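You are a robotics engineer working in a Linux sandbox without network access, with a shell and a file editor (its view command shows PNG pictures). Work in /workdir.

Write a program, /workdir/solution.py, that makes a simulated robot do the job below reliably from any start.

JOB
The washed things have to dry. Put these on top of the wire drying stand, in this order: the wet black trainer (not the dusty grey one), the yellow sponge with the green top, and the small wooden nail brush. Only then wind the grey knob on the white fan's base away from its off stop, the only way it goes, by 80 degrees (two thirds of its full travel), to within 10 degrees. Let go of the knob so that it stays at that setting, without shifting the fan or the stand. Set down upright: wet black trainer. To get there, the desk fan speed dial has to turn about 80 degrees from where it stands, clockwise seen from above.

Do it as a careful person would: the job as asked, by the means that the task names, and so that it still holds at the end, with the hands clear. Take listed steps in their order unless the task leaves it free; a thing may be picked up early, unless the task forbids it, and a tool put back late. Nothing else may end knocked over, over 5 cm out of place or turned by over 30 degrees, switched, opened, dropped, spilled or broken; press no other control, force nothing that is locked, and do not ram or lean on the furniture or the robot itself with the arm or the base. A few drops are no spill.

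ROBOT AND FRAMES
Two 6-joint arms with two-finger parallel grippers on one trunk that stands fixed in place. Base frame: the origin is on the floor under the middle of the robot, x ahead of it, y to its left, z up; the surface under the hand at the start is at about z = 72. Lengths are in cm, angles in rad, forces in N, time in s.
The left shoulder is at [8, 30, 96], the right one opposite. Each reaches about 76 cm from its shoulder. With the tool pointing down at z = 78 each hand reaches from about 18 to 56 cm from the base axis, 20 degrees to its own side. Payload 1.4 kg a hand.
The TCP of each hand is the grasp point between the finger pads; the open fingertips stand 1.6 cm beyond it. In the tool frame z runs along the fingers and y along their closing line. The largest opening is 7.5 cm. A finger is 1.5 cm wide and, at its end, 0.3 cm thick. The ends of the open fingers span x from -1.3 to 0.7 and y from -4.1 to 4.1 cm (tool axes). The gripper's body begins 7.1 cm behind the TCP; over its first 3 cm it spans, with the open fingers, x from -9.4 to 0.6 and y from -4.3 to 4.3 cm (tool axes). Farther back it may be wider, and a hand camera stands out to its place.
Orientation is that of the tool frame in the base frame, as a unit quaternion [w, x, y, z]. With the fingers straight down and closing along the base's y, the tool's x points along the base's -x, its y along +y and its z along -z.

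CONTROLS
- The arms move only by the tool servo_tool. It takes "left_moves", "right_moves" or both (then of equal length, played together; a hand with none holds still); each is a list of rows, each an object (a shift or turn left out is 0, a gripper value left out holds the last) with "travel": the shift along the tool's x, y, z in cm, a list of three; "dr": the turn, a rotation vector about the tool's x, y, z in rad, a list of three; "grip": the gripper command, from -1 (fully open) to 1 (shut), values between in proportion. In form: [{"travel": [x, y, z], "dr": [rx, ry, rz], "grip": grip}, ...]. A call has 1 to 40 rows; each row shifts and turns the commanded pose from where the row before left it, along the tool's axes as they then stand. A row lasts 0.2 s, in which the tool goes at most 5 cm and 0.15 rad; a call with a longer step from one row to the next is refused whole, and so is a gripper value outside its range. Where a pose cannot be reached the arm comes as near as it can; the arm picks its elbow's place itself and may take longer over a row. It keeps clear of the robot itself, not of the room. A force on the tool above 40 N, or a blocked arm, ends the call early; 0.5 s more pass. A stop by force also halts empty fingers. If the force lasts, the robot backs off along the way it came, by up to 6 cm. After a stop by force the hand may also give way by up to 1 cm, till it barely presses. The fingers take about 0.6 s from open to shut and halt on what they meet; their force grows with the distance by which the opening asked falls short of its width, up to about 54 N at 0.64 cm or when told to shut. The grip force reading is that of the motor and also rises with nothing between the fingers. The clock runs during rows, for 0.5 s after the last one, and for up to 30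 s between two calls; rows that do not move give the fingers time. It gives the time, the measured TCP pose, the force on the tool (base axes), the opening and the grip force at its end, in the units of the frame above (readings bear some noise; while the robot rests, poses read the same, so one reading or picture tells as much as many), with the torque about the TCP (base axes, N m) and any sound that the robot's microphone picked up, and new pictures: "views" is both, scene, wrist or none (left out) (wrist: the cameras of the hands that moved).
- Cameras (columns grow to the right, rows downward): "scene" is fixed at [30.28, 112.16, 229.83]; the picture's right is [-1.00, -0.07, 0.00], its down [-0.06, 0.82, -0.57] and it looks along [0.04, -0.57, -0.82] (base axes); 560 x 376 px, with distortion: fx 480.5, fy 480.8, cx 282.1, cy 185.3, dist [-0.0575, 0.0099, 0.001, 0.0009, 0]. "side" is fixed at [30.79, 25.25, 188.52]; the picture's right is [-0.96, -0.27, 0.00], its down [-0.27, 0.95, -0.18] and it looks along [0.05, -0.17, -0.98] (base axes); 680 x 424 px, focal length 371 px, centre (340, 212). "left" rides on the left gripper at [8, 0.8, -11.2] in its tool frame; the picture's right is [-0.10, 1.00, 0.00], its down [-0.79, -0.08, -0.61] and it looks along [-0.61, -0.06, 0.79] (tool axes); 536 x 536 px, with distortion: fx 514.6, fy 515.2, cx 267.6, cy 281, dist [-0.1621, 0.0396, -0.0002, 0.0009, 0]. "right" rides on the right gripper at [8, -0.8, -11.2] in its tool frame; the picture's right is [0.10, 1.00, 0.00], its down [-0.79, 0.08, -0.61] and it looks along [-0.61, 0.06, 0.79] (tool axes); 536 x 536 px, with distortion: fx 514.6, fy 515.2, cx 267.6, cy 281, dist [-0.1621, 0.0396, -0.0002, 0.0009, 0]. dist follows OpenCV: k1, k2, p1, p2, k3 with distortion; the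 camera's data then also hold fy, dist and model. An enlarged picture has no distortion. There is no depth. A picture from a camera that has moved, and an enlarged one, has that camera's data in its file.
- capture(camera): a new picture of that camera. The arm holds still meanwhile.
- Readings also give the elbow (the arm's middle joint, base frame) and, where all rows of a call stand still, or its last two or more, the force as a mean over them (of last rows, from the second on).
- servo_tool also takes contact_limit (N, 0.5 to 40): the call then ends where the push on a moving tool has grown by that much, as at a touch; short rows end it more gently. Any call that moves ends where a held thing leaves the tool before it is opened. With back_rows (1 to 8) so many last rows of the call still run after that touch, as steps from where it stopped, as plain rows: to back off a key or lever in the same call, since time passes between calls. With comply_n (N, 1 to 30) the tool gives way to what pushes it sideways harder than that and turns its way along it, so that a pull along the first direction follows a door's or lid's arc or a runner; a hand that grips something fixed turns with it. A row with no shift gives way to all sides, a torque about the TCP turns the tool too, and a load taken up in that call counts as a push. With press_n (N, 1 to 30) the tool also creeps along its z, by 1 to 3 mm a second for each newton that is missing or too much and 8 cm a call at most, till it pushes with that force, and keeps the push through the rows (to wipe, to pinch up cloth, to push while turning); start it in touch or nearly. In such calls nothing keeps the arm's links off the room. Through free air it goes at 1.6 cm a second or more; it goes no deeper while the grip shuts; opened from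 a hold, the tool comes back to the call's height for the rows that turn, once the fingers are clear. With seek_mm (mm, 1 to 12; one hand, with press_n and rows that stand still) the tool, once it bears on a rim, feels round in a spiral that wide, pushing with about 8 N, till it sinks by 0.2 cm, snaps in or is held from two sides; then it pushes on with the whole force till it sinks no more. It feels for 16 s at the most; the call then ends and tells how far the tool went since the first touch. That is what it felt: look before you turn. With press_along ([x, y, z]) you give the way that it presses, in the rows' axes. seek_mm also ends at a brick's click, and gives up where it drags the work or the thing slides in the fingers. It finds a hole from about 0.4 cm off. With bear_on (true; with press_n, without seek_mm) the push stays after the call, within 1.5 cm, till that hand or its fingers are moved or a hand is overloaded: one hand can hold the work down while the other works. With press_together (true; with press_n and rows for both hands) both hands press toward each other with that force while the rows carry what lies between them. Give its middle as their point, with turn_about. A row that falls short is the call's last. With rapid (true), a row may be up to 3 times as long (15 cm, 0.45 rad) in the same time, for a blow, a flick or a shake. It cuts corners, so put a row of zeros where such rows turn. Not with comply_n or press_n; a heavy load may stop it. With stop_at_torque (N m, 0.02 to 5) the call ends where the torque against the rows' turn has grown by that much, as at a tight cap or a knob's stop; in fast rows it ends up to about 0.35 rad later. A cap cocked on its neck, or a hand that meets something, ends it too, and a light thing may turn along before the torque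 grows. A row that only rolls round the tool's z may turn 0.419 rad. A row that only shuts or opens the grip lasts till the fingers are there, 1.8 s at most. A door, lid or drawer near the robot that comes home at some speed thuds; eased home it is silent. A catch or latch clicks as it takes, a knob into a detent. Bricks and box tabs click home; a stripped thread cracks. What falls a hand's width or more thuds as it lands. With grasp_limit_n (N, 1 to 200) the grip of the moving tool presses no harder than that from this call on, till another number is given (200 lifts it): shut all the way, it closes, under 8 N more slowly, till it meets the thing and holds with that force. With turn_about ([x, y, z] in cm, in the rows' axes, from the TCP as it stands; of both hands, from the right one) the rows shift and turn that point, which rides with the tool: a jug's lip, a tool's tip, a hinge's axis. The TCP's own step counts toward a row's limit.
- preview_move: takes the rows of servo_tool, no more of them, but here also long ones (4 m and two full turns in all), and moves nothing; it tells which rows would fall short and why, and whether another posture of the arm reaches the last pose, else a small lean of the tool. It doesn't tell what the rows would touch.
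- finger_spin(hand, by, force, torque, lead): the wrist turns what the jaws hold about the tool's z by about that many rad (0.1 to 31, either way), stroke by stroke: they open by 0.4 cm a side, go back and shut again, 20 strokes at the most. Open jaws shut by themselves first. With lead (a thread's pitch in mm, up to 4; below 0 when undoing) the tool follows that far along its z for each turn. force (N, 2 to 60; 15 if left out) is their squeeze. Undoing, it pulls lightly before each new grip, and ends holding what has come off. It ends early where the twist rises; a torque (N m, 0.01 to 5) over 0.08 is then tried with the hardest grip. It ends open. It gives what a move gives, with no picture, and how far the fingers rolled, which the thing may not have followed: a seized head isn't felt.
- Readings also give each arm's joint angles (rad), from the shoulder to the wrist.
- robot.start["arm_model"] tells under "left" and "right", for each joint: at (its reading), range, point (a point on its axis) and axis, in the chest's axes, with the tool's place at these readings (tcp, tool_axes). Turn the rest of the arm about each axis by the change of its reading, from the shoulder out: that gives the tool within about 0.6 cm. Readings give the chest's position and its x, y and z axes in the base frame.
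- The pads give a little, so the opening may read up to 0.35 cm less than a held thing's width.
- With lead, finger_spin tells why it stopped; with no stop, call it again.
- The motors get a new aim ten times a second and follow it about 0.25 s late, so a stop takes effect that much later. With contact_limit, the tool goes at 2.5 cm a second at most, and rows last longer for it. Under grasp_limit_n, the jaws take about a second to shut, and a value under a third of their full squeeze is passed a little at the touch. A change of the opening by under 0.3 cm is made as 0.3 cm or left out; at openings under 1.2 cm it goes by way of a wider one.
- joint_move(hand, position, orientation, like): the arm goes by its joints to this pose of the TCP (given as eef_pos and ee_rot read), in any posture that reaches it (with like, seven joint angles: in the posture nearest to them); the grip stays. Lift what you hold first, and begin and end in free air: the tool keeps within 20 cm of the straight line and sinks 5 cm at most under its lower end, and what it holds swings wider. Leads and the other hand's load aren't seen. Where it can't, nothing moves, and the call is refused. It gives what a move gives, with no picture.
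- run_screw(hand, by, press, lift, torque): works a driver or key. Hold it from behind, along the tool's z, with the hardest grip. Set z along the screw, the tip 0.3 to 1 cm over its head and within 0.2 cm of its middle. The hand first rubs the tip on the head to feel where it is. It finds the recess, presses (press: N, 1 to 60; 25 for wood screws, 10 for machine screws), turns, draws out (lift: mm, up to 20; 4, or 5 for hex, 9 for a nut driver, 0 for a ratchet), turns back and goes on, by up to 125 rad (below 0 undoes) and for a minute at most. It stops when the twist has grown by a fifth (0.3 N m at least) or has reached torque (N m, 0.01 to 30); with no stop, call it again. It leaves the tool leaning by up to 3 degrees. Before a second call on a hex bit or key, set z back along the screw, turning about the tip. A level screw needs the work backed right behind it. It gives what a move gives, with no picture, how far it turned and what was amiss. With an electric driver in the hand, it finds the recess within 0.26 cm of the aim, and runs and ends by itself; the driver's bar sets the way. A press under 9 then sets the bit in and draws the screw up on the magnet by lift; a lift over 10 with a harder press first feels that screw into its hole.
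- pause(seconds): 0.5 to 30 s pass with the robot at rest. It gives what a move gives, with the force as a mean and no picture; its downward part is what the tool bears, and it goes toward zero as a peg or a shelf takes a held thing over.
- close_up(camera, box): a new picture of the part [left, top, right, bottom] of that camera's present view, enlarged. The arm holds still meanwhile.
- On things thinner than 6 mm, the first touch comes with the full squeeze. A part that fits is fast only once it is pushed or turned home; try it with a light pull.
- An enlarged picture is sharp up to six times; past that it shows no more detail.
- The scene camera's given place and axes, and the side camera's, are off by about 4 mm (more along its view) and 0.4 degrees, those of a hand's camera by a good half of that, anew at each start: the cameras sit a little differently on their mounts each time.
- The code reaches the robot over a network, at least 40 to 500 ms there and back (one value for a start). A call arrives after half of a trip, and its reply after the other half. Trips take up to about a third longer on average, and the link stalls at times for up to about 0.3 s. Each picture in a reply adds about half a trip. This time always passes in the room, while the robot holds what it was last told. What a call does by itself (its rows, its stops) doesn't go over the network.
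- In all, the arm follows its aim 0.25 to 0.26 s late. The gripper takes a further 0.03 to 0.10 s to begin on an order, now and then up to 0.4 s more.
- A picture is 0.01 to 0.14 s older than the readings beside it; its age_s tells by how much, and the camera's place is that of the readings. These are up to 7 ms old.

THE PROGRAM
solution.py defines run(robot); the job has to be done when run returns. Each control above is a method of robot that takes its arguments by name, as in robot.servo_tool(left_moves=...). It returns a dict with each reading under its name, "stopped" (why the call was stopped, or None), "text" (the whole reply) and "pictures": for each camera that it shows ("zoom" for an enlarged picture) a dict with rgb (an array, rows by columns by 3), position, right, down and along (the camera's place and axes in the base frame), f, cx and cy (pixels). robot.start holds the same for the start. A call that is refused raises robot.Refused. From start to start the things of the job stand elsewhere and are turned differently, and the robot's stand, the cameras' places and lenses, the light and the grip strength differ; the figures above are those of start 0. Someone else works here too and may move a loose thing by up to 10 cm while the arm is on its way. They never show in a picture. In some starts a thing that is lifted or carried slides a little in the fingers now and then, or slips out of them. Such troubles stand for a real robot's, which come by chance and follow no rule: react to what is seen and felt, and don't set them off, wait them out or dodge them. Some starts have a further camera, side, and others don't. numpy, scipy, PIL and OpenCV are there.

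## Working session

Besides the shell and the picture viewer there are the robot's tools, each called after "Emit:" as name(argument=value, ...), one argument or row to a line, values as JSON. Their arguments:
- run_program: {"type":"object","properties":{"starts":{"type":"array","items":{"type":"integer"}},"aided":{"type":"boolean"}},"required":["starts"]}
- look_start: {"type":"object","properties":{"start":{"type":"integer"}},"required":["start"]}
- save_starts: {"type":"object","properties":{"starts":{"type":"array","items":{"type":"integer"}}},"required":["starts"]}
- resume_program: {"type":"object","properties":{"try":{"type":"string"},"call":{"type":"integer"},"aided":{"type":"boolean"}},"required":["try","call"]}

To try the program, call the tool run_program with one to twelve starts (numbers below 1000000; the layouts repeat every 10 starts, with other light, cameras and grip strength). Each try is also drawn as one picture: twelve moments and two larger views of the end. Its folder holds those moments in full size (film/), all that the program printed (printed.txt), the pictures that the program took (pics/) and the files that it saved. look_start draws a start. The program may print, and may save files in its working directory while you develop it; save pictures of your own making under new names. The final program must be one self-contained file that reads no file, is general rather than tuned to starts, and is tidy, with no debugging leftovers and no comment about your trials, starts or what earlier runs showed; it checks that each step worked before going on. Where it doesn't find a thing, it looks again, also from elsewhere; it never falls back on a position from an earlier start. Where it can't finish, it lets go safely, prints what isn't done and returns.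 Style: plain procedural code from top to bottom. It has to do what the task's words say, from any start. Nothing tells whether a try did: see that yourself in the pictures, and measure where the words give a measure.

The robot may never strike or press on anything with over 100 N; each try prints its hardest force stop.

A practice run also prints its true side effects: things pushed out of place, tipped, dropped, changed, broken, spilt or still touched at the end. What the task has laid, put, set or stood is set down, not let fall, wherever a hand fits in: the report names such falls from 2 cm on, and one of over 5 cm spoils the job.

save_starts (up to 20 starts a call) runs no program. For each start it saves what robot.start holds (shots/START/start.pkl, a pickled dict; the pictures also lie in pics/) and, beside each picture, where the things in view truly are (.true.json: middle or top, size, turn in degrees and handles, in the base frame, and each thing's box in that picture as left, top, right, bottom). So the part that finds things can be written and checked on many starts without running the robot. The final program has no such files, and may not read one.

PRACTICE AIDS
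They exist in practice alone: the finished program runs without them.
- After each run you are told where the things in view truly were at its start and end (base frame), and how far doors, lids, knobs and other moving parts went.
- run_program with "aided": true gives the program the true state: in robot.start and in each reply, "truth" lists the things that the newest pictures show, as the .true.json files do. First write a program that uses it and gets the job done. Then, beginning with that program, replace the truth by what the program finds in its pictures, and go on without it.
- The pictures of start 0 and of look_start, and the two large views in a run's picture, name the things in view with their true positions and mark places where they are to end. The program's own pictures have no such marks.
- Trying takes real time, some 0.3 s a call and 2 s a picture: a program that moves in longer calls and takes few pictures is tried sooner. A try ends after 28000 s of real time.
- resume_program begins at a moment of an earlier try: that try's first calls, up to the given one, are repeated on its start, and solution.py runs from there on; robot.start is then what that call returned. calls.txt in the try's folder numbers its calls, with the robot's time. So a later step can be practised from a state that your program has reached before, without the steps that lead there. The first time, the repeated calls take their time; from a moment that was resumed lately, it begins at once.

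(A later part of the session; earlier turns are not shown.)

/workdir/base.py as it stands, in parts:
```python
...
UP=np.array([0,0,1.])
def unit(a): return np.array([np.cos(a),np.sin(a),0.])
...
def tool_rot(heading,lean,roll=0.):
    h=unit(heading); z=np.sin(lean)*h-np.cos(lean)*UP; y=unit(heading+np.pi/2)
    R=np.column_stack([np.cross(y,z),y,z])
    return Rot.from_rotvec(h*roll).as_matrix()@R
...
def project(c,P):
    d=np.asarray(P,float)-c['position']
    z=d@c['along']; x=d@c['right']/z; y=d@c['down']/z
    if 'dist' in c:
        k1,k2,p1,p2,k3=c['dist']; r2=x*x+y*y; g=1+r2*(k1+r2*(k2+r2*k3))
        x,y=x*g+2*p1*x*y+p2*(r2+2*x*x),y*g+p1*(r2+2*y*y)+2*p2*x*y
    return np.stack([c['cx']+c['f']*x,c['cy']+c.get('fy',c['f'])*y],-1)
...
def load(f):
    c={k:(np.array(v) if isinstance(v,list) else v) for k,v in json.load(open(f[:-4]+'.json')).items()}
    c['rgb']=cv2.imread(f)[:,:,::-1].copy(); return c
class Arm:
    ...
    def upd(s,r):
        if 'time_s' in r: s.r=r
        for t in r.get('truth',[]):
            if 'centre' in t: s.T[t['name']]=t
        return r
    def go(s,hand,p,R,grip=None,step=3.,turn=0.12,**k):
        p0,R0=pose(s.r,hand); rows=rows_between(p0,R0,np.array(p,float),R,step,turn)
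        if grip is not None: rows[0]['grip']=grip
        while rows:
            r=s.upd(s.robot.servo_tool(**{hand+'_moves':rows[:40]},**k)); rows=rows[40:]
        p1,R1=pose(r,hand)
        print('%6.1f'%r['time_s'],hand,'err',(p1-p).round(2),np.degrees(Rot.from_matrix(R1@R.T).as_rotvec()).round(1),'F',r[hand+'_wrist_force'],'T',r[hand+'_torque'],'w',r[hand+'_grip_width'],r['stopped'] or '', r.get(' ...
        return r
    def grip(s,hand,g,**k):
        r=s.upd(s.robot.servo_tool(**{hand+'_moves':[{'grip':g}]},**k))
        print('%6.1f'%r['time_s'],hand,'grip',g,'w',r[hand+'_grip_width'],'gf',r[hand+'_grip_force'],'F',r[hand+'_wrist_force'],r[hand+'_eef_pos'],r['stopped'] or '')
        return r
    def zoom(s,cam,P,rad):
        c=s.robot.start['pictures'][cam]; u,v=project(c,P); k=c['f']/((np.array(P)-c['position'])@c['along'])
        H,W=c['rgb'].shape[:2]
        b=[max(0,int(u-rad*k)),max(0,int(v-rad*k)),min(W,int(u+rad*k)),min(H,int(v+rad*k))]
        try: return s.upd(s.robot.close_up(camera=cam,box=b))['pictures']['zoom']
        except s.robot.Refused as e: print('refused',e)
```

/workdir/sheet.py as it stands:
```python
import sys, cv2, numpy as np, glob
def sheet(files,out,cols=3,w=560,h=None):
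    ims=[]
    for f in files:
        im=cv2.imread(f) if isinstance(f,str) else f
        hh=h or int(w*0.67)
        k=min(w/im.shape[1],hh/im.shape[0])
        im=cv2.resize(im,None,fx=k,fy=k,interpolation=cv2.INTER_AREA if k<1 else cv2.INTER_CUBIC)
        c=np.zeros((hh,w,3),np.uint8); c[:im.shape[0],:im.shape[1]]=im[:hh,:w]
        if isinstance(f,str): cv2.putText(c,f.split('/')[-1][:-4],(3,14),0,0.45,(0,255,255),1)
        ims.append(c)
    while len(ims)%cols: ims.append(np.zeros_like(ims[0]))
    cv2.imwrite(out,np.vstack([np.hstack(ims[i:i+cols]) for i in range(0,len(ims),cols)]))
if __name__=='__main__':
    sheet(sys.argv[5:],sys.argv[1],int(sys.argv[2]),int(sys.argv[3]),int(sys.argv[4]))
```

Emit:
run_program(
  starts=[6],
  aided=true,
)

```text
start 6: the program crashed; ended at 29 s after 30 calls; force stops 0; side effects: none; picture: runs/004_start6/film.png
truly, at the start (base frame, cm): wet trainer middle [53.0, 39.5, 77.5], turned 133.0 degrees; wire drying stand top [49.1, 2.7, 84.8], turned 91.0 degrees; sponge middle [29.5, -24.0, 73.6]; nail brush middle [29.2, 13.4, 73.7], turned -105.0 degrees; desk fan speed dial middle [61.3, -28.2, 76.7], turned to 0.0 degrees (shut 0.0, open 120.0); desk fan vanes middle [63.5, -30.0, 98.5], turned to -0.6 degrees (shut 0.0, open 180.0); desk fan middle [66.7, -32.6, 91.9], turned -129.0 degrees; wire drying stand middle [49.1, 2.7, 78.4], turned 91.0 degrees
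truly, at the end (base frame, cm): wet trainer middle [53.0, 39.5, 77.5], turned 133.0 degrees; wire drying stand top [49.1, 2.7, 84.8], turned 91.0 degrees; sponge middle [29.5, -24.0, 73.6]; nail brush middle [29.2, 13.4, 73.7], turned -105.0 degrees; desk fan speed dial middle [61.3, -28.2, 76.7], turned to 0.0 degrees (shut 0.0, open 120.0); desk fan vanes middle [63.5, -30.0, 98.5], turned to -0.6 degrees (shut 0.0, open 180.0); desk fan middle [66.7, -32.6, 91.9], turned -129.0 degrees; wire drying stand middle [49.1, 2.7, 78.4], turned 91.0 degrees; desk fan cord middle [81.3, -42.8, 73.2]
truly, parts that move: desk fan speed dial turns from 0 (shut) to 120 (open) degrees: 0 at the start, 0 to 0 on the way, 0 at the end; desk fan vanes turns from 0 (shut) to 180 (open) degrees: -0.6 at the start, -0.6 to -0.6 on the way, -0.6 at the end
88.71] [-0.011, 0.0, 1.0, -0.003] [-2.2, 0.3, -1.7]
[39.24, -30.29, 88.91] [-0.012, 0.0, 1.0, -0.003] [-1.4, -0.4, -2.4]
[39.26, -30.25, 89.19] [-0.013, 0.0, 1.0, -0.003] [2.7, 0.3, -1.7]
[39.27, -30.23, 89.37] [-0.014, 0.0, 1.0, -0.003] [-4.4, -0.7, -3.3]
[39.29, -30.3, 89.69] [-0.014, 0.0, 1.0, -0.003] [-0.3, 0.8, -2.1]
[39.33, -30.28, 89.98] [-0.014, 0.0, 1.0, -0.003] [-1.2, 0.2, -1.5]
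[39.31, -30.3, 90.21] [-0.014, 0.001, 1.0, -0.003] [-1.1, 0.1, -1.7]
[39.36, -30.33, 90.24] [-0.012, 0.001, 1.0, -0.003] [3.3, -0.5, 0.5]
[39.51, -30.36, 90.09] [-0.01, 0.001, 1.0, -0.003] [-0.3, 0.4, -0.6]
[39.54, -30.29, 89.94] [-0.008, 0.0, 1.0, -0.002] [3.1, 1.1, 1.4]
[39.5, -30.29, 89.71] [-0.007, 0.001, 1.0, -0.002] [2.6, 0.1, 1.2]
[39.57, -30.29, 89.54] [-0.005, 0.001, 1.0, -0.003] [2.5, -0.4, 1.4]
[39.51, -30.28, 89.25] [-0.004, 0.0, 1.0, -0.003] [1.6, 0.2, 0.5]
[39.55, -30.26, 89.04] [-0.003, 0.0, 1.0, -0.003] [0.5, -0.4, 2.0]
[39.62, -30.26, 88.86] [-0.001, 0.0, 1.0, -0.003] [-1.2, 0.7, 1.7]
[39.59, -30.15, 88.82] [-0.002, 0.0, 1.0, -0.003] [-1.9, -0.3, 0.7]
[39.6, -29.83, 88.81] [-0.002, -0.001, 1.0, -0.003] [-0.5, -0.6, 0.6]
[39.61, -29.56, 88.78] [-0.002, -0.001, 1.0, -0.003] [-0.5, 0.0, 1.2]
[39.58, -29.21, 88.77] [-0.002, -0.001, 1.0, -0.003] [0.0, -1.2, 1.4]
[39.57, -28.94, 88.77] [-0.002, -0.001, 1.0, -0.003] [-0.9, -0.8, 0.9]
[39.55, -28.58, 88.76] [-0.002, -0.001, 1.0, -0.003] [0.0, -1.4, 1.5]
[39.55, -28.29, 88.76] [-0.003, -0.001, 1.0, -0.003] [-0.9, -1.1, 0.4]
[39.53, -27.99, 88.78] [-0.002, -0.001, 1.0, -0.003] [-0.2, -0.6, 2.0]
0 0 (array([0.0430974 , 0.59299721, 1.34455321, 1.20404223, 0.        ,
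       0.0430974 ]), np.float64(7.656483018929059))
  26.8 right err [-0.19  0.28 -0.29] [-0.  -0.2  0. ] F [-5.7, 0.2, -0.3] T [-0.03, -0.02, -0.06] w 7.5  
  27.9 right err [0.   0.   0.02] [ 0.1  0.3 -0.1] F [-10.1, 0.6, -2.0] T [-0.06, -0.07, -0.08] w 7.5  
  28.8 right err [ 0.13 -0.04  0.02] [-0.  -0.1 -0.2] F [2.6, 1.4, 0.8] T [0.01, 0.02, -0.03] w 7.5  
[0.042, 0.595, 0.0, 1.339, 1.206, 1.571, 0.045]
Traceback (most recent call last):
  File "solution.py", line 98, in run
    if t['name']=='desk fan speed dial': print('knob box',t['box'],project(c,K))
                                                          ~^^^^^^^
KeyError: 'box'
```

```bash
cd /workdir; cat > exp.py <<'E'
def run(robot):
    A=Arm(robot)
    K=np.array(A.T['desk fan speed dial']['centre'])
    for hd,ln,back,up in [(0,0,18,14),(-20,20,14,12),(-39,35,12,10),(-39,50,10,6),(-39,62,8,2),(-19,62,8,2),(0,62,8,2),(0,45,12,10),(-20,20,14,12)]:
        R=tool_rot(np.radians(hd),np.radians(ln)); p=K-back*unit(np.radians(hd))+up*UP
        A.go('right',p,R);  r=A.go('right',p,R,views='wrist')
        c=r['pictures']['right']
        print(hd,ln,'knob',project(c,K).round())
        if ln==62 and hd!=-19: A.zoom('scene',K+[-6,0,10],20)
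E
cat base.py exp.py > solution.py
```

```text
(no output)
```

Emit:
run_program(
  starts=[3],
  aided=true,
)

```text
start 3: the program ran to its end; ended at 22 s after 20 calls; force stops 0; side effects: none; picture: runs/005_start3/film.png
truly, at the start (base frame, cm): wet trainer middle [49.3, 30.1, 77.5], turned 180.0 degrees; wire drying stand top [58.8, 0.8, 84.8], turned -180.0 degrees; sponge middle [33.5, -22.6, 73.6]; nail brush middle [28.6, 0.5, 73.7], turned 42.0 degrees; desk fan speed dial middle [61.3, -28.2, 76.7], turned to 0.0 degrees (shut 0.0, open 120.0); desk fan vanes middle [63.5, -30.0, 98.5], turned to -0.6 degrees (shut 0.0, open 180.0); desk fan middle [66.7, -32.6, 91.9], turned -129.0 degrees; wire drying stand middle [58.8, 0.8, 78.4], turned -180.0 degrees
truly, at the end (base frame, cm): wet trainer middle [49.3, 30.1, 77.5], turned 180.0 degrees; wire drying stand top [58.8, 0.8, 84.8], turned -180.0 degrees; sponge middle [33.5, -22.6, 73.6]; nail brush middle [28.6, 0.5, 73.7], turned 42.0 degrees; desk fan speed dial middle [61.3, -28.2, 76.7], turned to 0.0 degrees (shut 0.0, open 120.0); desk fan vanes middle [63.5, -30.0, 98.5], turned to -0.6 degrees (shut 0.0, open 180.0); desk fan middle [66.7, -32.6, 91.9], turned -129.0 degrees; wire drying stand middle [58.8, 0.8, 78.4], turned -180.0 degrees; desk fan cord middle [81.3, -42.8, 73.2]; desk fan plug middle [89.3, -41.0, 79.5], turned -90.0 degrees
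truly, parts that move: desk fan speed dial turns from 0 (shut) to 120 (open) degrees: 0 at the start, 0 to 0 on the way, 0 at the end; desk fan vanes turns from 0 (shut) to 180 (open) degrees: -0.6 at the start, -0.6 to -0.6 on the way, -0.6 at the end
   1.1 right err [-0.14 -0.22  0.19] [-0.2 -0.3  0.2] F [-7.2, -1.0, -1.5] T [-0.02, -0.04, 0.01] w 7.5  
   2.0 right err [0.   0.08 0.04] [ 0.2 -0.  -0.2] F [-8.1, -1.0, -0.6] T [-0.03, -0.01, 0.02] w 7.5  
0 0 knob [241. 353.]
   3.8 right err [ 0.02  0.15 -0.74] [0.2 1.3 0.3] F [2.7, -0.5, -0.1] T [-0.01, 0.05, 0.07] w 7.5  
   4.7 right err [ 0.07 -0.08  0.08] [-0.3 -0.2 -0.5] F [9.7, 1.9, 0.5] T [-0.04, 0.09, -0.06] w 7.5  
-20 20 knob [257. 225.]
   6.4 right err [-0.46 -0.09  0.35] [ 0.2 -0.1  0.4] F [-5.2, -3.4, -0.4] T [0.04, 0.08, 0.06] w 7.5  
   7.3 right err [0.35 0.1  0.26] [ 0.2 -0.5  0. ] F [-3.9, -1.6, -0.6] T [0.04, 0.01, 0.05] w 7.5  
-39 35 knob [254. 154.]
   8.7 right err [0.48 0.15 0.47] [ 0.4 -0.7 -0.5] F [2.8, 0.6, 1.0] T [0.07, 0.16, 0.0] w 7.5  
   9.6 right err [-0.08 -0.09 -0.19] [-0.4  0.1  0.1] F [0.5, 0.3, 1.0] T [0.07, 0.02, 0.01] w 7.5  
-39 50 knob [267. 153.]
  10.8 right err [0.03 0.07 0.16] [0.4 0.1 0.3] F [2.4, 0.7, 1.4] T [0.02, 0.05, 0.01] w 7.5  
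  11.7 right err [-0.1  -0.11 -0.03] [-0.   0.2 -0. ] F [-0.8, -1.1, 2.6] T [0.01, 0.07, 0.06] w 7.5  
-39 62 knob [267. 187.]
  13.5 right err [-0.28  0.12 -0.95] [-0.8  0.7 -0.1] F [3.9, 1.5, -2.1] T [-0.01, 0.07, -0.09] w 7.5  
  14.4 right err [ 0.11 -0.02  0.17] [-0.3 -0.3 -0.2] F [1.1, 0.9, -2.4] T [-0.02, -0.07, -0.07] w 7.5  
-19 62 knob [264. 180.]
  15.8 right err [-0.17 -0.03 -0.29] [0.5 0.7 0. ] F [1.8, 0.7, -3.0] T [-0.01, 0.04, -0.08] w 7.5  
  16.8 right err [-0.03 -0.04 -0.05] [ 0.4  0.2 -0. ] F [1.7, 0.0, -2.8] T [0.05, 0.05, -0.04] w 7.5  
0 62 knob [262. 187.]
  18.5 right err [-0.13 -0.01  0.  ] [-0.6 -0.4 -0.1] F [0.6, -0.7, -2.8] T [0.02, -0.11, 0.01] w 7.5  
  19.4 right err [0.   0.09 0.17] [-0.1 -0.3  0.3] F [-1.4, -0.2, -2.0] T [-0.01, -0.06, -0.02] w 7.5  
0 45 knob [262. 107.]
  21.2 right err [-0.06 -0.12  0.66] [ 0.3 -0.5  0.1] F [-6.2, -2.3, -1.7] T [0.03, -0.05, 0.04] w 7.5  
  22.2 right err [ 0.07 -0.1  -0.04] [0.3 0.1 0. ] F [0.2, -0.5, 1.9] T [0.01, 0.07, 0.02] w 7.5  
-20 20 knob [253. 229.]
```

```bash
cd /workdir; ls runs/005_start3/pics/*.png; python3 sheet.py v/a.png 4 480 480 $(ls runs/005_start3/pics/*.png | grep -v 000_)
```

```text
runs/005_start3/pics/000_left.png
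runs/005_start3/pics/000_right.png
runs/005_start3/pics/000_scene.png
runs/005_start3/pics/000_side.png
runs/005_start3/pics/002_right.png
runs/005_start3/pics/004_right.png
runs/005_start3/pics/007_right.png
runs/005_start3/pics/009_right.png
runs/005_start3/pics/011_right.png
runs/005_start3/pics/013_zoom.png
runs/005_start3/pics/015_right.png
runs/005_start3/pics/017_right.png
runs/005_start3/pics/019_zoom.png
runs/005_start3/pics/021_right.png
runs/005_start3/pics/023_right.png
```

View /workdir/v/a.png

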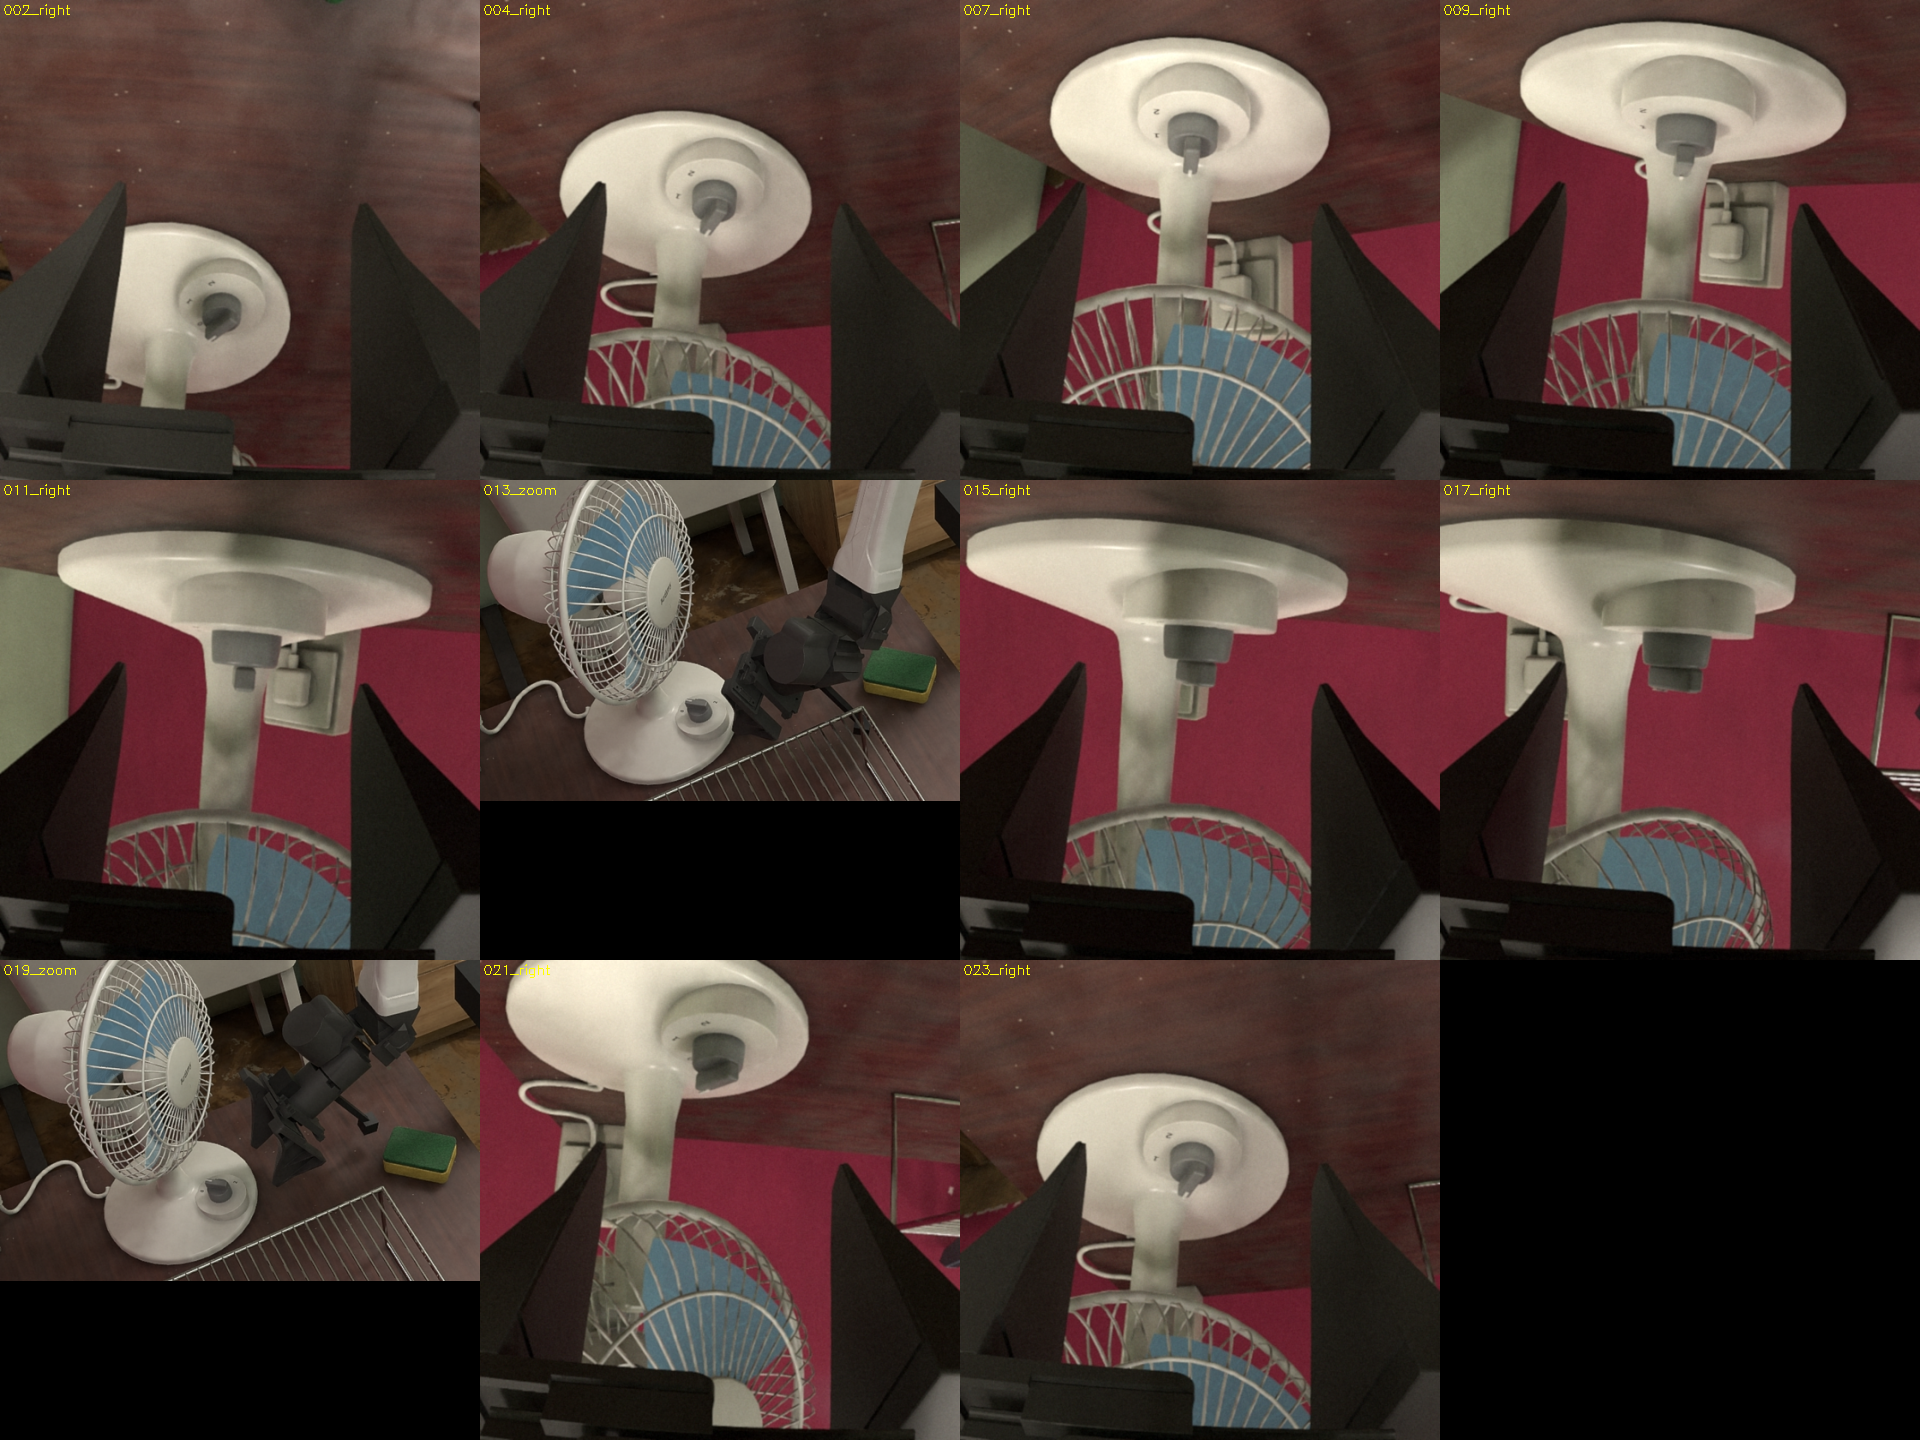

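```bash
cd /workdir; cat > exp.py <<'E'
def run(robot):
    A=Arm(robot)
    K=np.array(A.T['desk fan speed dial']['centre'])
    def st(tag):
        r=A.upd(robot.capture(camera='scene'))
        print('    ',tag,'knob',A.T['desk fan speed dial']['now'],A.T['desk fan speed dial']['centre'],'fan',A.T['desk fan']['centre'],A.T['desk fan']['yaw'],A.T['desk fan']['tilt'])
    def P(hd,ln,back,up):
        R=tool_rot(np.radians(hd),np.radians(ln)); return K-back*unit(np.radians(hd))+up*UP,R
    for a in [(-20,20,14,12),(-39,60,8,2),(-39,60,4,0.8),(-39,60,0.3,0.8),(-39,60,0.3,0.8)]:
        A.go('right',*P(*a),step=1.5)
    A.upd(robot.capture(camera='right')); A.zoom('scene',K+[-4,0,8],15); st('in')
    for hd in (-29,-19,-9):
        A.go('right',*P(hd,60,0.3,0.8),turn=0.05); st(hd)
    A.zoom('scene',K+[-4,0,8],15); A.upd(robot.capture(camera='right'))
    A.go('right',*P(-19,60,0.3,0.8),turn=0.05)
    A.grip('right',1,grasp_limit_n=20,views='wrist'); st('grip')
    for hd in (-29,-39,-49,-59):
        r=A.go('right',*P(hd,60,0.3,0.8),turn=0.05); st(hd)
    print(r['text'])
    A.zoom('scene',K+[-4,0,8],15); A.upd(robot.capture(camera='right'))
    A.grip('right',-0.3,views='wrist'); st('open')
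    A.go('right',*P(-19,60,0.3,0.8),turn=0.05);A.go('right',*P(-19,60,0.3,0.8),turn=0.05); st('back')
    A.grip('right',1,grasp_limit_n=20,views='wrist'); st('grip')
    for hd in (-29,-39,-49,-59):
        r=A.go('right',*P(hd,60,0.3,0.8),turn=0.05); st(hd)
    A.grip('right',-0.3,views='wrist'); st('open')
    A.go('right',*P(-39,60,8,2)); A.go('right',*P(-39,20,12,10),views='wrist'); st('end')
E
cat base.py exp.py > solution.py
```

```text
(no output)
```

Emit:
run_program(
  starts=[3],
  aided=true,
)

```text
start 3: the program ran to its end; ended at 53 s after 49 calls; force stops 0; side effects: fan is still touched; picture: runs/006_start3/film.png
truly, at the start (base frame, cm): wet trainer middle [49.3, 30.1, 77.5], turned 180.0 degrees; wire drying stand top [58.8, 0.8, 84.8], turned -180.0 degrees; sponge middle [33.5, -22.6, 73.6]; nail brush middle [28.6, 0.5, 73.7], turned 42.0 degrees; desk fan speed dial middle [61.3, -28.2, 76.7], turned to 0.0 degrees (shut 0.0, open 120.0); desk fan vanes middle [63.5, -30.0, 98.5], turned to -0.6 degrees (shut 0.0, open 180.0); desk fan middle [66.7, -32.6, 91.9], turned -129.0 degrees; wire drying stand middle [58.8, 0.8, 78.4], turned -180.0 degrees
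truly, at the end (base frame, cm): wet trainer middle [49.3, 30.1, 77.5], turned 180.0 degrees; wire drying stand top [58.8, 0.8, 84.8], turned -180.0 degrees; sponge middle [33.5, -22.6, 73.6]; nail brush middle [28.6, 0.5, 73.7], turned 42.0 degrees; desk fan speed dial middle [57.1, -28.9, 76.7], turned to 42.2 degrees (shut 0.0, open 120.0); desk fan middle [63.3, -32.0, 91.9], turned -117.0 degrees; desk fan vanes middle [59.6, -30.2, 98.5], turned to 16610.5 degrees (shut 0.0, open 180.0); wire drying stand middle [58.8, 0.8, 78.4], turned -180.0 degrees; desk fan cord middle [80.0, -40.8, 73.0]; desk fan plug middle [89.3, -41.0, 79.5], turned -90.0 degrees
truly, parts that move: desk fan speed dial turns from 0 (shut) to 120 (open) degrees: 0 at the start, 0 to 52.4 on the way, 42.2 at the end; desk fan vanes turns from 0 (shut) to 180 (open) degrees: -0.6 at the start, -0.8 to 16610.5 on the way, 16610.5 at the end
28.0
left_eef_pos: [39.84, 29.92, 88.46]
left_ee_rot: [0.003, 0.004, 1.0, 0.003]
left_wrist_force: [0.1, -0.8, -0.4]
left_torque: [-0.01, -0.02, -0.02]
left_grip_width: 7.5
left_grip_force: 0.1
left_joint angles: [0.005, 0.468, 0.0, 1.627, 1.042, 1.576, -0.003]
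left_elbow: [19.9, 29.89, 119.6]
right_eef_pos: [61.25, -27.14, 77.75]
right_ee_rot: [0.435, 0.419, 0.759, -0.243]
right_wrist_force: [-9.5, 0.2, 2.6]
right_torque: [-0.21, -0.41, 0.2]
right_grip_width: 3.13
right_grip_force: 16.9
right_joint angles: [0.264, 1.072, 0.0, 1.239, 0.374, 2.543, 1.026]
right_elbow: [30.29, -23.41, 108.6]
right joints allow a turn about the tool's z of: [1.047, -3.142]
chest position: [-0.0, 0.01, 96.0]
chest axes: [[1.0, 0.0, 0.0001], [0.0, 1.0, -0.0001], [-0.0001, 0.0001, 1.0]]
  30.9 right grip -0.3 w 4.89 gf 0.0 F [-4.5, 0.2, 0.2] [60.43, -26.83, 77.27] 
     open knob 17.5 [61.8, -27.9, 76.7] fan [67.1, -32.5, 91.9] -131.0 0
  34.8 right err [ 0.88 -0.84  0.23] [-0.3 -2.6 -2.2] F [-1.5, 4.0, -1.4] T [-0.45, -0.85, -0.27] w 4.91  
  36.1 right err [ 0.68 -0.57  0.26] [ 0.5 -2.2 -1. ] F [0.6, 1.4, -2.7] T [-0.19, -0.8, -0.17] w 4.91  
     back knob 17.5 [61.9, -29.2, 77.4] fan [68.2, -33.9, 92.2] -127.0 3
  38.7 right grip 1 w 3.11 gf 17.3 F [0.5, 0.8, 0.3] [61.65, -28.83, 77.84] 
     grip knob 17.5 [62.0, -28.9, 77.5] fan [68.3, -33.7, 92.2] -128.0 4
  40.4 right err [0.65 0.46 0.59] [ 1.6 -1.6  3.3] F [0.6, -2.0, -4.2] T [0.24, -0.83, 0.24] w 3.11  
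     -29 knob 17.7 [62.1, -27.9, 77.7] fan [68.2, -33.2, 92.3] -132.0 4
  42.5 right err [0.82 1.62 0.45] [ 1.8 -1.9  2.1] F [-3.7, -0.6, -0.8] T [0.04, -0.96, 0.47] w 3.11  
     -39 knob 21.4 [62.3, -26.4, 77.6] fan [67.6, -32.4, 92.3] -139.0 4
  45.1 right err [0.24 0.12 0.67] [-0.6 -1.5 -1.6] F [-3.0, 1.6, -0.5] T [-0.32, -1.03, 0.41] w 3.09  
     -49 knob 39.3 [61.7, -27.9, 77.8] fan [67.9, -33.3, 92.4] -133.0 5
  46.8 right err [-0.15 -0.43  0.69] [-3.1 -1.3 -1.8] F [-10.4, -1.4, 2.6] T [-0.78, -1.17, 0.41] w 3.09  
     -59 knob 51.9 [61.4, -28.5, 77.9] fan [67.9, -33.7, 92.5] -131.0 5
  48.2 right grip -0.3 w 4.89 gf 1.6 F [-2.5, 1.3, 1.6] [60.22, -28.53, 77.64] 
     open knob 52.4 [61.3, -28.4, 77.3] fan [67.1, -33.5, 92.1] -131.0 3
  50.3 right err [-0.95 -1.84 -1.08] [-1.2  4.  -1.8] F [3.6, 2.1, -3.9] T [-0.01, -0.14, -0.06] w 4.87  
  52.2 right err [-0.68  0.28  0.07] [0.  2.  1.7] F [-4.7, 0.1, -1.0] T [-0.11, -0.04, 0.07] w 4.87  
     end knob 42.2 [57.1, -28.9, 76.7] fan [63.3, -32.0, 91.9] -117.0 0
```

```bash
cd /workdir; head -26 runs/006_start3/printed.txt; python3 sheet.py v/a.png 4 480 440 $(ls runs/006_start3/pics/*.png | grep -v -e 000_ -e scene)
```

```text
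   2.3 right err [-0.1  -0.13  0.15] [ 0.2 -0.1  0.4] F [1.7, -0.4, 0.9] T [0.0, 0.1, 0.03] w 7.5  
   5.0 right err [0.2  0.04 0.2 ] [ 0.1 -0.2 -0.3] F [1.7, -0.2, 3.9] T [0.03, 0.13, 0.03] w 7.5  
   6.3 right err [-0.35  0.12 -0.17] [-0.7  0.3 -0.2] F [-5.6, -0.5, 2.6] T [-0.02, 0.03, -0.04] w 7.5  
   7.6 right err [-0.19  0.05 -0.24] [0.4 0.4 0.6] F [-5.2, 0.3, 2.3] T [0.0, -0.12, -0.06] w 7.5  
   8.6 right err [-0.08  0.06 -0.3 ] [0.2 0.4 0.1] F [-4.7, -0.4, 1.5] T [-0.02, -0.13, 0.04] w 7.5  
     in knob 0.0 [61.3, -28.2, 76.7] fan [66.7, -32.6, 91.9] -129.0 0
  11.0 right err [-0.11  0.21 -0.53] [-0.7  0.3 -0.9] F [0.6, 4.4, -2.7] T [-0.29, -0.32, -0.26] w 7.5  
     -29 knob 0.0 [61.3, -28.2, 76.7] fan [66.7, -32.6, 91.9] -129.0 0
  12.9 right err [-0.62 -0.65 -0.51] [-0.6  1.1 -2.3] F [-2.9, 3.6, -1.9] T [-0.39, -0.66, -0.55] w 7.5  
     -19 knob 0.0 [61.2, -29.3, 76.8] fan [67.0, -33.3, 92.0] -125.0 0
  14.9 right err [-0.1  -1.5   0.08] [-1.2  0.3 -3. ] F [-5.3, 1.7, 0.4] T [-0.43, -0.88, -0.7] w 7.5  
     -9 knob 0.0 [61.5, -30.3, 77.4] fan [68.3, -34.4, 92.2] -121.0 3
  17.2 right err [-0.75 -0.84 -0.42] [-0.5  2.   2. ] F [-8.7, -5.6, 0.7] T [0.12, 0.0, 0.1] w 7.5  
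  18.7 right grip 1 w 6.76 gf 17.7 F [-5.8, -4.2, 1.4] [60.24, -29.16, 77.05] 
     grip knob 0.0 [61.3, -30.0, 76.7] fan [67.3, -33.7, 91.9] -122.0 0
  20.8 right err [-0.59  0.36 -0.49] [-0.6  2.1  2. ] F [-6.3, -4.5, 0.1] T [0.05, -0.07, 0.3] w 6.76  
     -29 knob 0.0 [61.5, -28.7, 76.7] fan [67.1, -33.0, 91.9] -127.0 0
  24.4 right err [-0.04  1.16 -0.28] [ 2.6 -0.6 -0.1] F [-4.4, -0.7, 2.7] T [-0.05, -0.36, 0.03] w 4.01 stopped in row 5 (right hand): the held thing left the tool; the commanded pose is now the measured one 
     -39 knob 0.0 [61.8, -28.0, 76.7] fan [67.1, -32.6, 92.0] -131.0 0
  26.2 right err [-0.18  0.85 -0.1 ] [ 0.8 -0.2  1.4] F [-8.3, -2.2, 0.6] T [-0.07, -0.72, 0.19] w 3.13  
     -49 knob 7.3 [61.8, -28.0, 76.9] fan [67.3, -32.8, 92.0] -131.0 1
  28.0 right err [0.1  0.8  0.25] [0.1 0.3 1.1] F [-9.5, 0.2, 2.6] T [-0.21, -0.41, 0.2] w 3.13  
     -59 knob 17.5 [62.0, -28.1, 77.3] fan [67.8, -33.2, 92.1] -131.0 3
time_s: 28.0
left_eef_pos: [39.84, 29.92, 88.46]
left_ee_rot: [0.003, 0.004, 1.0, 0.003]
```

View /workdir/v/a.png

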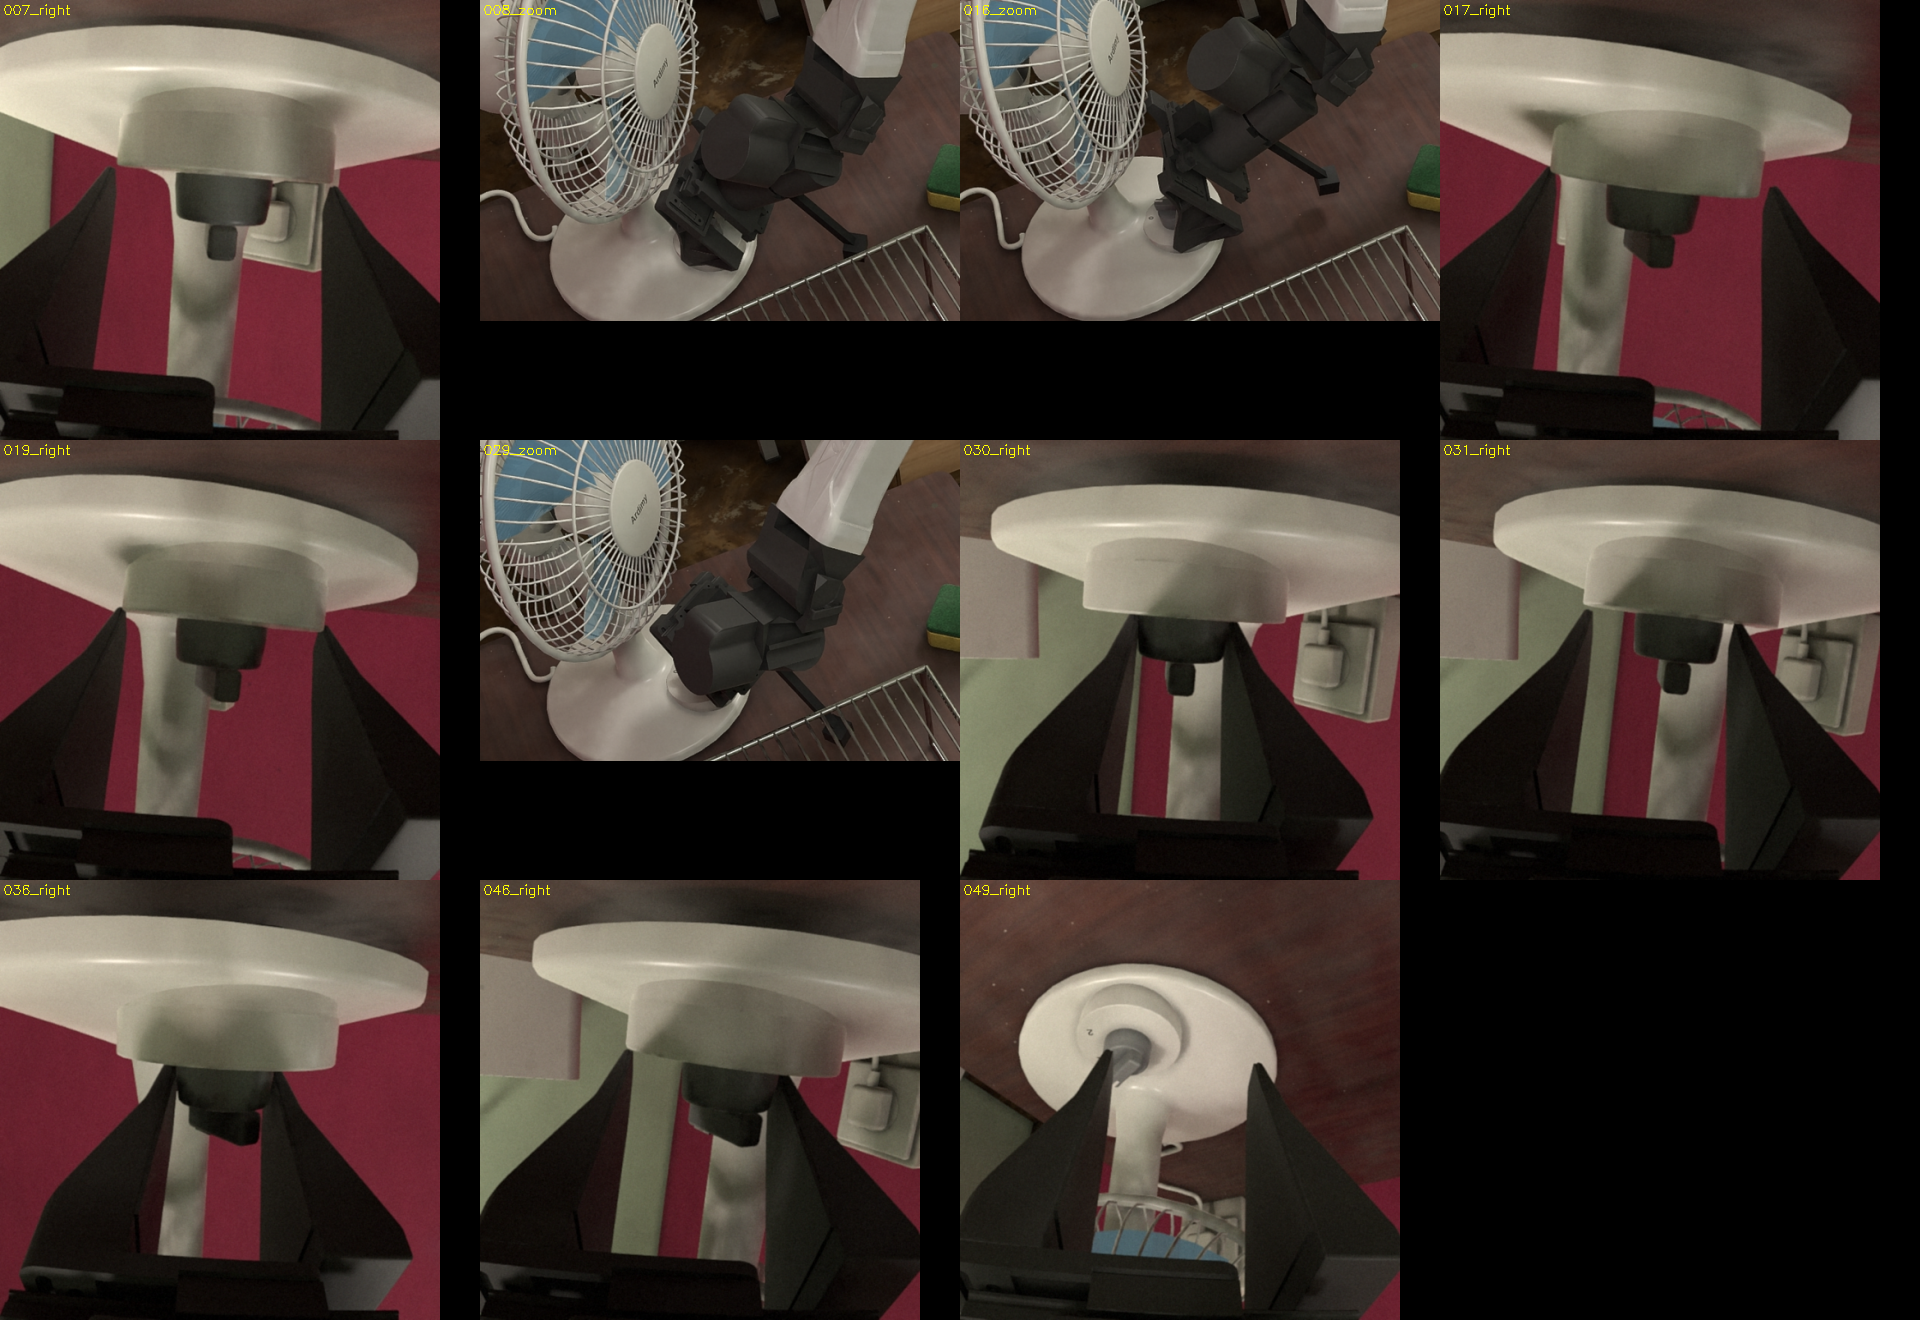

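```bash
cd /workdir; python3 - <<'E'
from base import *
for i in range(40):
    s=pickle.load(open(f'shots/{i}/start.pkl','rb'))
    c=s['pictures']['right']; out=[]
    for t in json.load(open(f'shots/{i}/pics/000_right.true.json'))['things']:
        if t['name']=='desk fan speed dial' and 'box' in t:
            b=t['box']; uv=np.array([(b[0]+b[2])/2,(b[1]+b[3])/2]); out.append(np.degrees((uv-project(c,t['centre']))/515).round(1))
    print(i,out,'side' in s['pictures'],s['pictures']['scene']['position'].round(),s['pictures']['scene']['f'],c['f'],c['cx'],c['cy'],c['rgb'].shape)
E
```

```text
0 [array([ 2.9, -0.1])] True [ 30. 112. 230.] 480.5 514.6 267.6 281.0 (536, 536, 3)
1 [array([0.1, 0.3])] True [ -2. 107. 223.] 480.5 514.6 267.6 281.0 (536, 536, 3)
2 [array([-0.1, -0.9])] True [121.  47. 195.] 480.5 514.6 267.6 281.0 (536, 536, 3)
3 [array([0.4, 0.2])] True [ 66.  48. 166.] 447.7 514.6 267.6 281.0 (536, 536, 3)
4 [array([1.4, 1.5])] True [ 78.  42. 172.] 480.5 514.6 267.6 281.0 (536, 536, 3)
5 [array([ 0.6, -0.8])] True [ 62.  70. 166.] 480.5 514.6 267.6 281.0 (536, 536, 3)
6 [array([ 0.2, -2. ])] True [ 80.  82. 144.] 433.5 514.6 267.6 281.0 (536, 536, 3)
7 [array([0.5, 0.2])] True [ 94.  42. 162.] 480.5 514.6 267.6 281.0 (536, 536, 3)
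8 [array([-2.4, -2.1])] True [ 20. -66. 149.] 366.5 514.6 267.6 281.0 (536, 536, 3)
9 [array([ 0.7, -0.7])] True [118.  27. 143.] 446.8 514.6 267.6 281.0 (536, 536, 3)
10 [array([ 2.6, -0.5])] True [110.  34. 156.] 443.4 514.6 267.6 281.0 (536, 536, 3)
11 [array([0.3, 0.4])] True [115.  32. 142.] 456.1 514.6 267.6 281.0 (536, 536, 3)
12 [array([-0.3, -0.9])] True [113.  75. 187.] 480.5 514.6 267.6 281.0 (536, 536, 3)
13 [array([0. , 0.4])] True [109.  51. 184.] 480.5 514.6 267.6 281.0 (536, 536, 3)
14 [array([2.4, 1.6])] True [102.  51. 197.] 480.5 514.6 267.6 281.0 (536, 536, 3)
15 [array([ 0.3, -0.5])] True [ 97.  19. 168.] 437.2 514.6 267.6 281.0 (536, 536, 3)
16 [array([ 0.2, -2.1])] True [ 69.  88. 144.] 412.7 514.6 267.6 281.0 (536, 536, 3)
17 [array([-0. ,  0.4])] True [109.  32. 153.] 480.5 514.6 267.6 281.0 (536, 536, 3)
18 [array([-1.7, -2.1])] True [100.  44. 147.] 470.8 514.6 267.6 281.0 (536, 536, 3)
19 [array([ 0.3, -0.7])] True [ 99.  61. 150.] 480.5 514.6 267.6 281.0 (536, 536, 3)
20 [array([ 2.9, -0.2])] True [108.  61. 195.] 480.5 514.6 267.6 281.0 (536, 536, 3)
21 [array([0.8, 0.4])] True [ 98.  57. 146.] 480.5 514.6 267.6 281.0 (536, 536, 3)
22 [array([-0.2, -0.4])] True [115.  31. 203.] 480.5 514.6 267.6 281.0 (536, 536, 3)
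23 [array([0.1, 0.3])] True [ 92.   9. 165.] 422.5 514.6 267.6 281.0 (536, 536, 3)
24 [array([1.9, 1.4])] True [101.  53. 145.] 463.6 514.6 267.6 281.0 (536, 536, 3)
25 [array([ 0.4, -0.9])] True [ 98.  25. 167.] 444.9 514.6 267.6 281.0 (536, 536, 3)
26 [array([ 0.1, -1.7])] True [ 63.  61. 174.] 397.9 514.6 267.6 281.0 (536, 536, 3)
27 [array([0.1, 1. ])] True [ 22. 120. 216.] 480.5 514.6 267.6 281.0 (536, 536, 3)
28 [array([-1.7, -2. ])] True [112.  10. 143.] 480.5 514.6 267.6 281.0 (536, 536, 3)
29 [array([ 0.2, -0.5])] True [111.  43. 146.] 464.0 514.6 267.6 281.0 (536, 536, 3)
30 [array([ 2.7, -0.6])] True [106.  57. 146.] 455.3 514.6 267.6 281.0 (536, 536, 3)
31 [array([0.3, 0.3])] True [116.  -2. 145.] 478.5 514.6 267.6 281.0 (536, 536, 3)
32 [array([0. , 0.1])] True [ 96.  84. 192.] 480.5 514.6 267.6 281.0 (536, 536, 3)
33 [array([0.6, 0. ])] True [107.  57. 182.] 480.5 514.6 267.6 281.0 (536, 536, 3)
34 [array([1.8, 2.4])] True [ 45.  84. 197.] 480.5 514.6 267.6 281.0 (536, 536, 3)
35 [array([ 0.8, -0.4])] True [ 39. -58. 162.] 374.4 514.6 267.6 281.0 (536, 536, 3)
36 [array([ 0.3, -1.7])] True [104.  46. 154.] 448.2 514.6 267.6 281.0 (536, 536, 3)
37 [array([0.2, 0.1])] True [120.  43. 188.] 480.5 514.6 267.6 281.0 (536, 536, 3)
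38 [array([-2. , -2.4])] True [105.  38. 145.] 466.6 514.6 267.6 281.0 (536, 536, 3)
39 [array([ 0.6, -0.5])] True [116.  30. 143.] 457.1 514.6 267.6 281.0 (536, 536, 3)
```

```bash
cd /workdir; python3 sheet.py v/a.png 5 400 268 $(for i in $(seq 10 39); do echo shots/$i/pics/000_scene.png; done)
```

```text
(no output)
```

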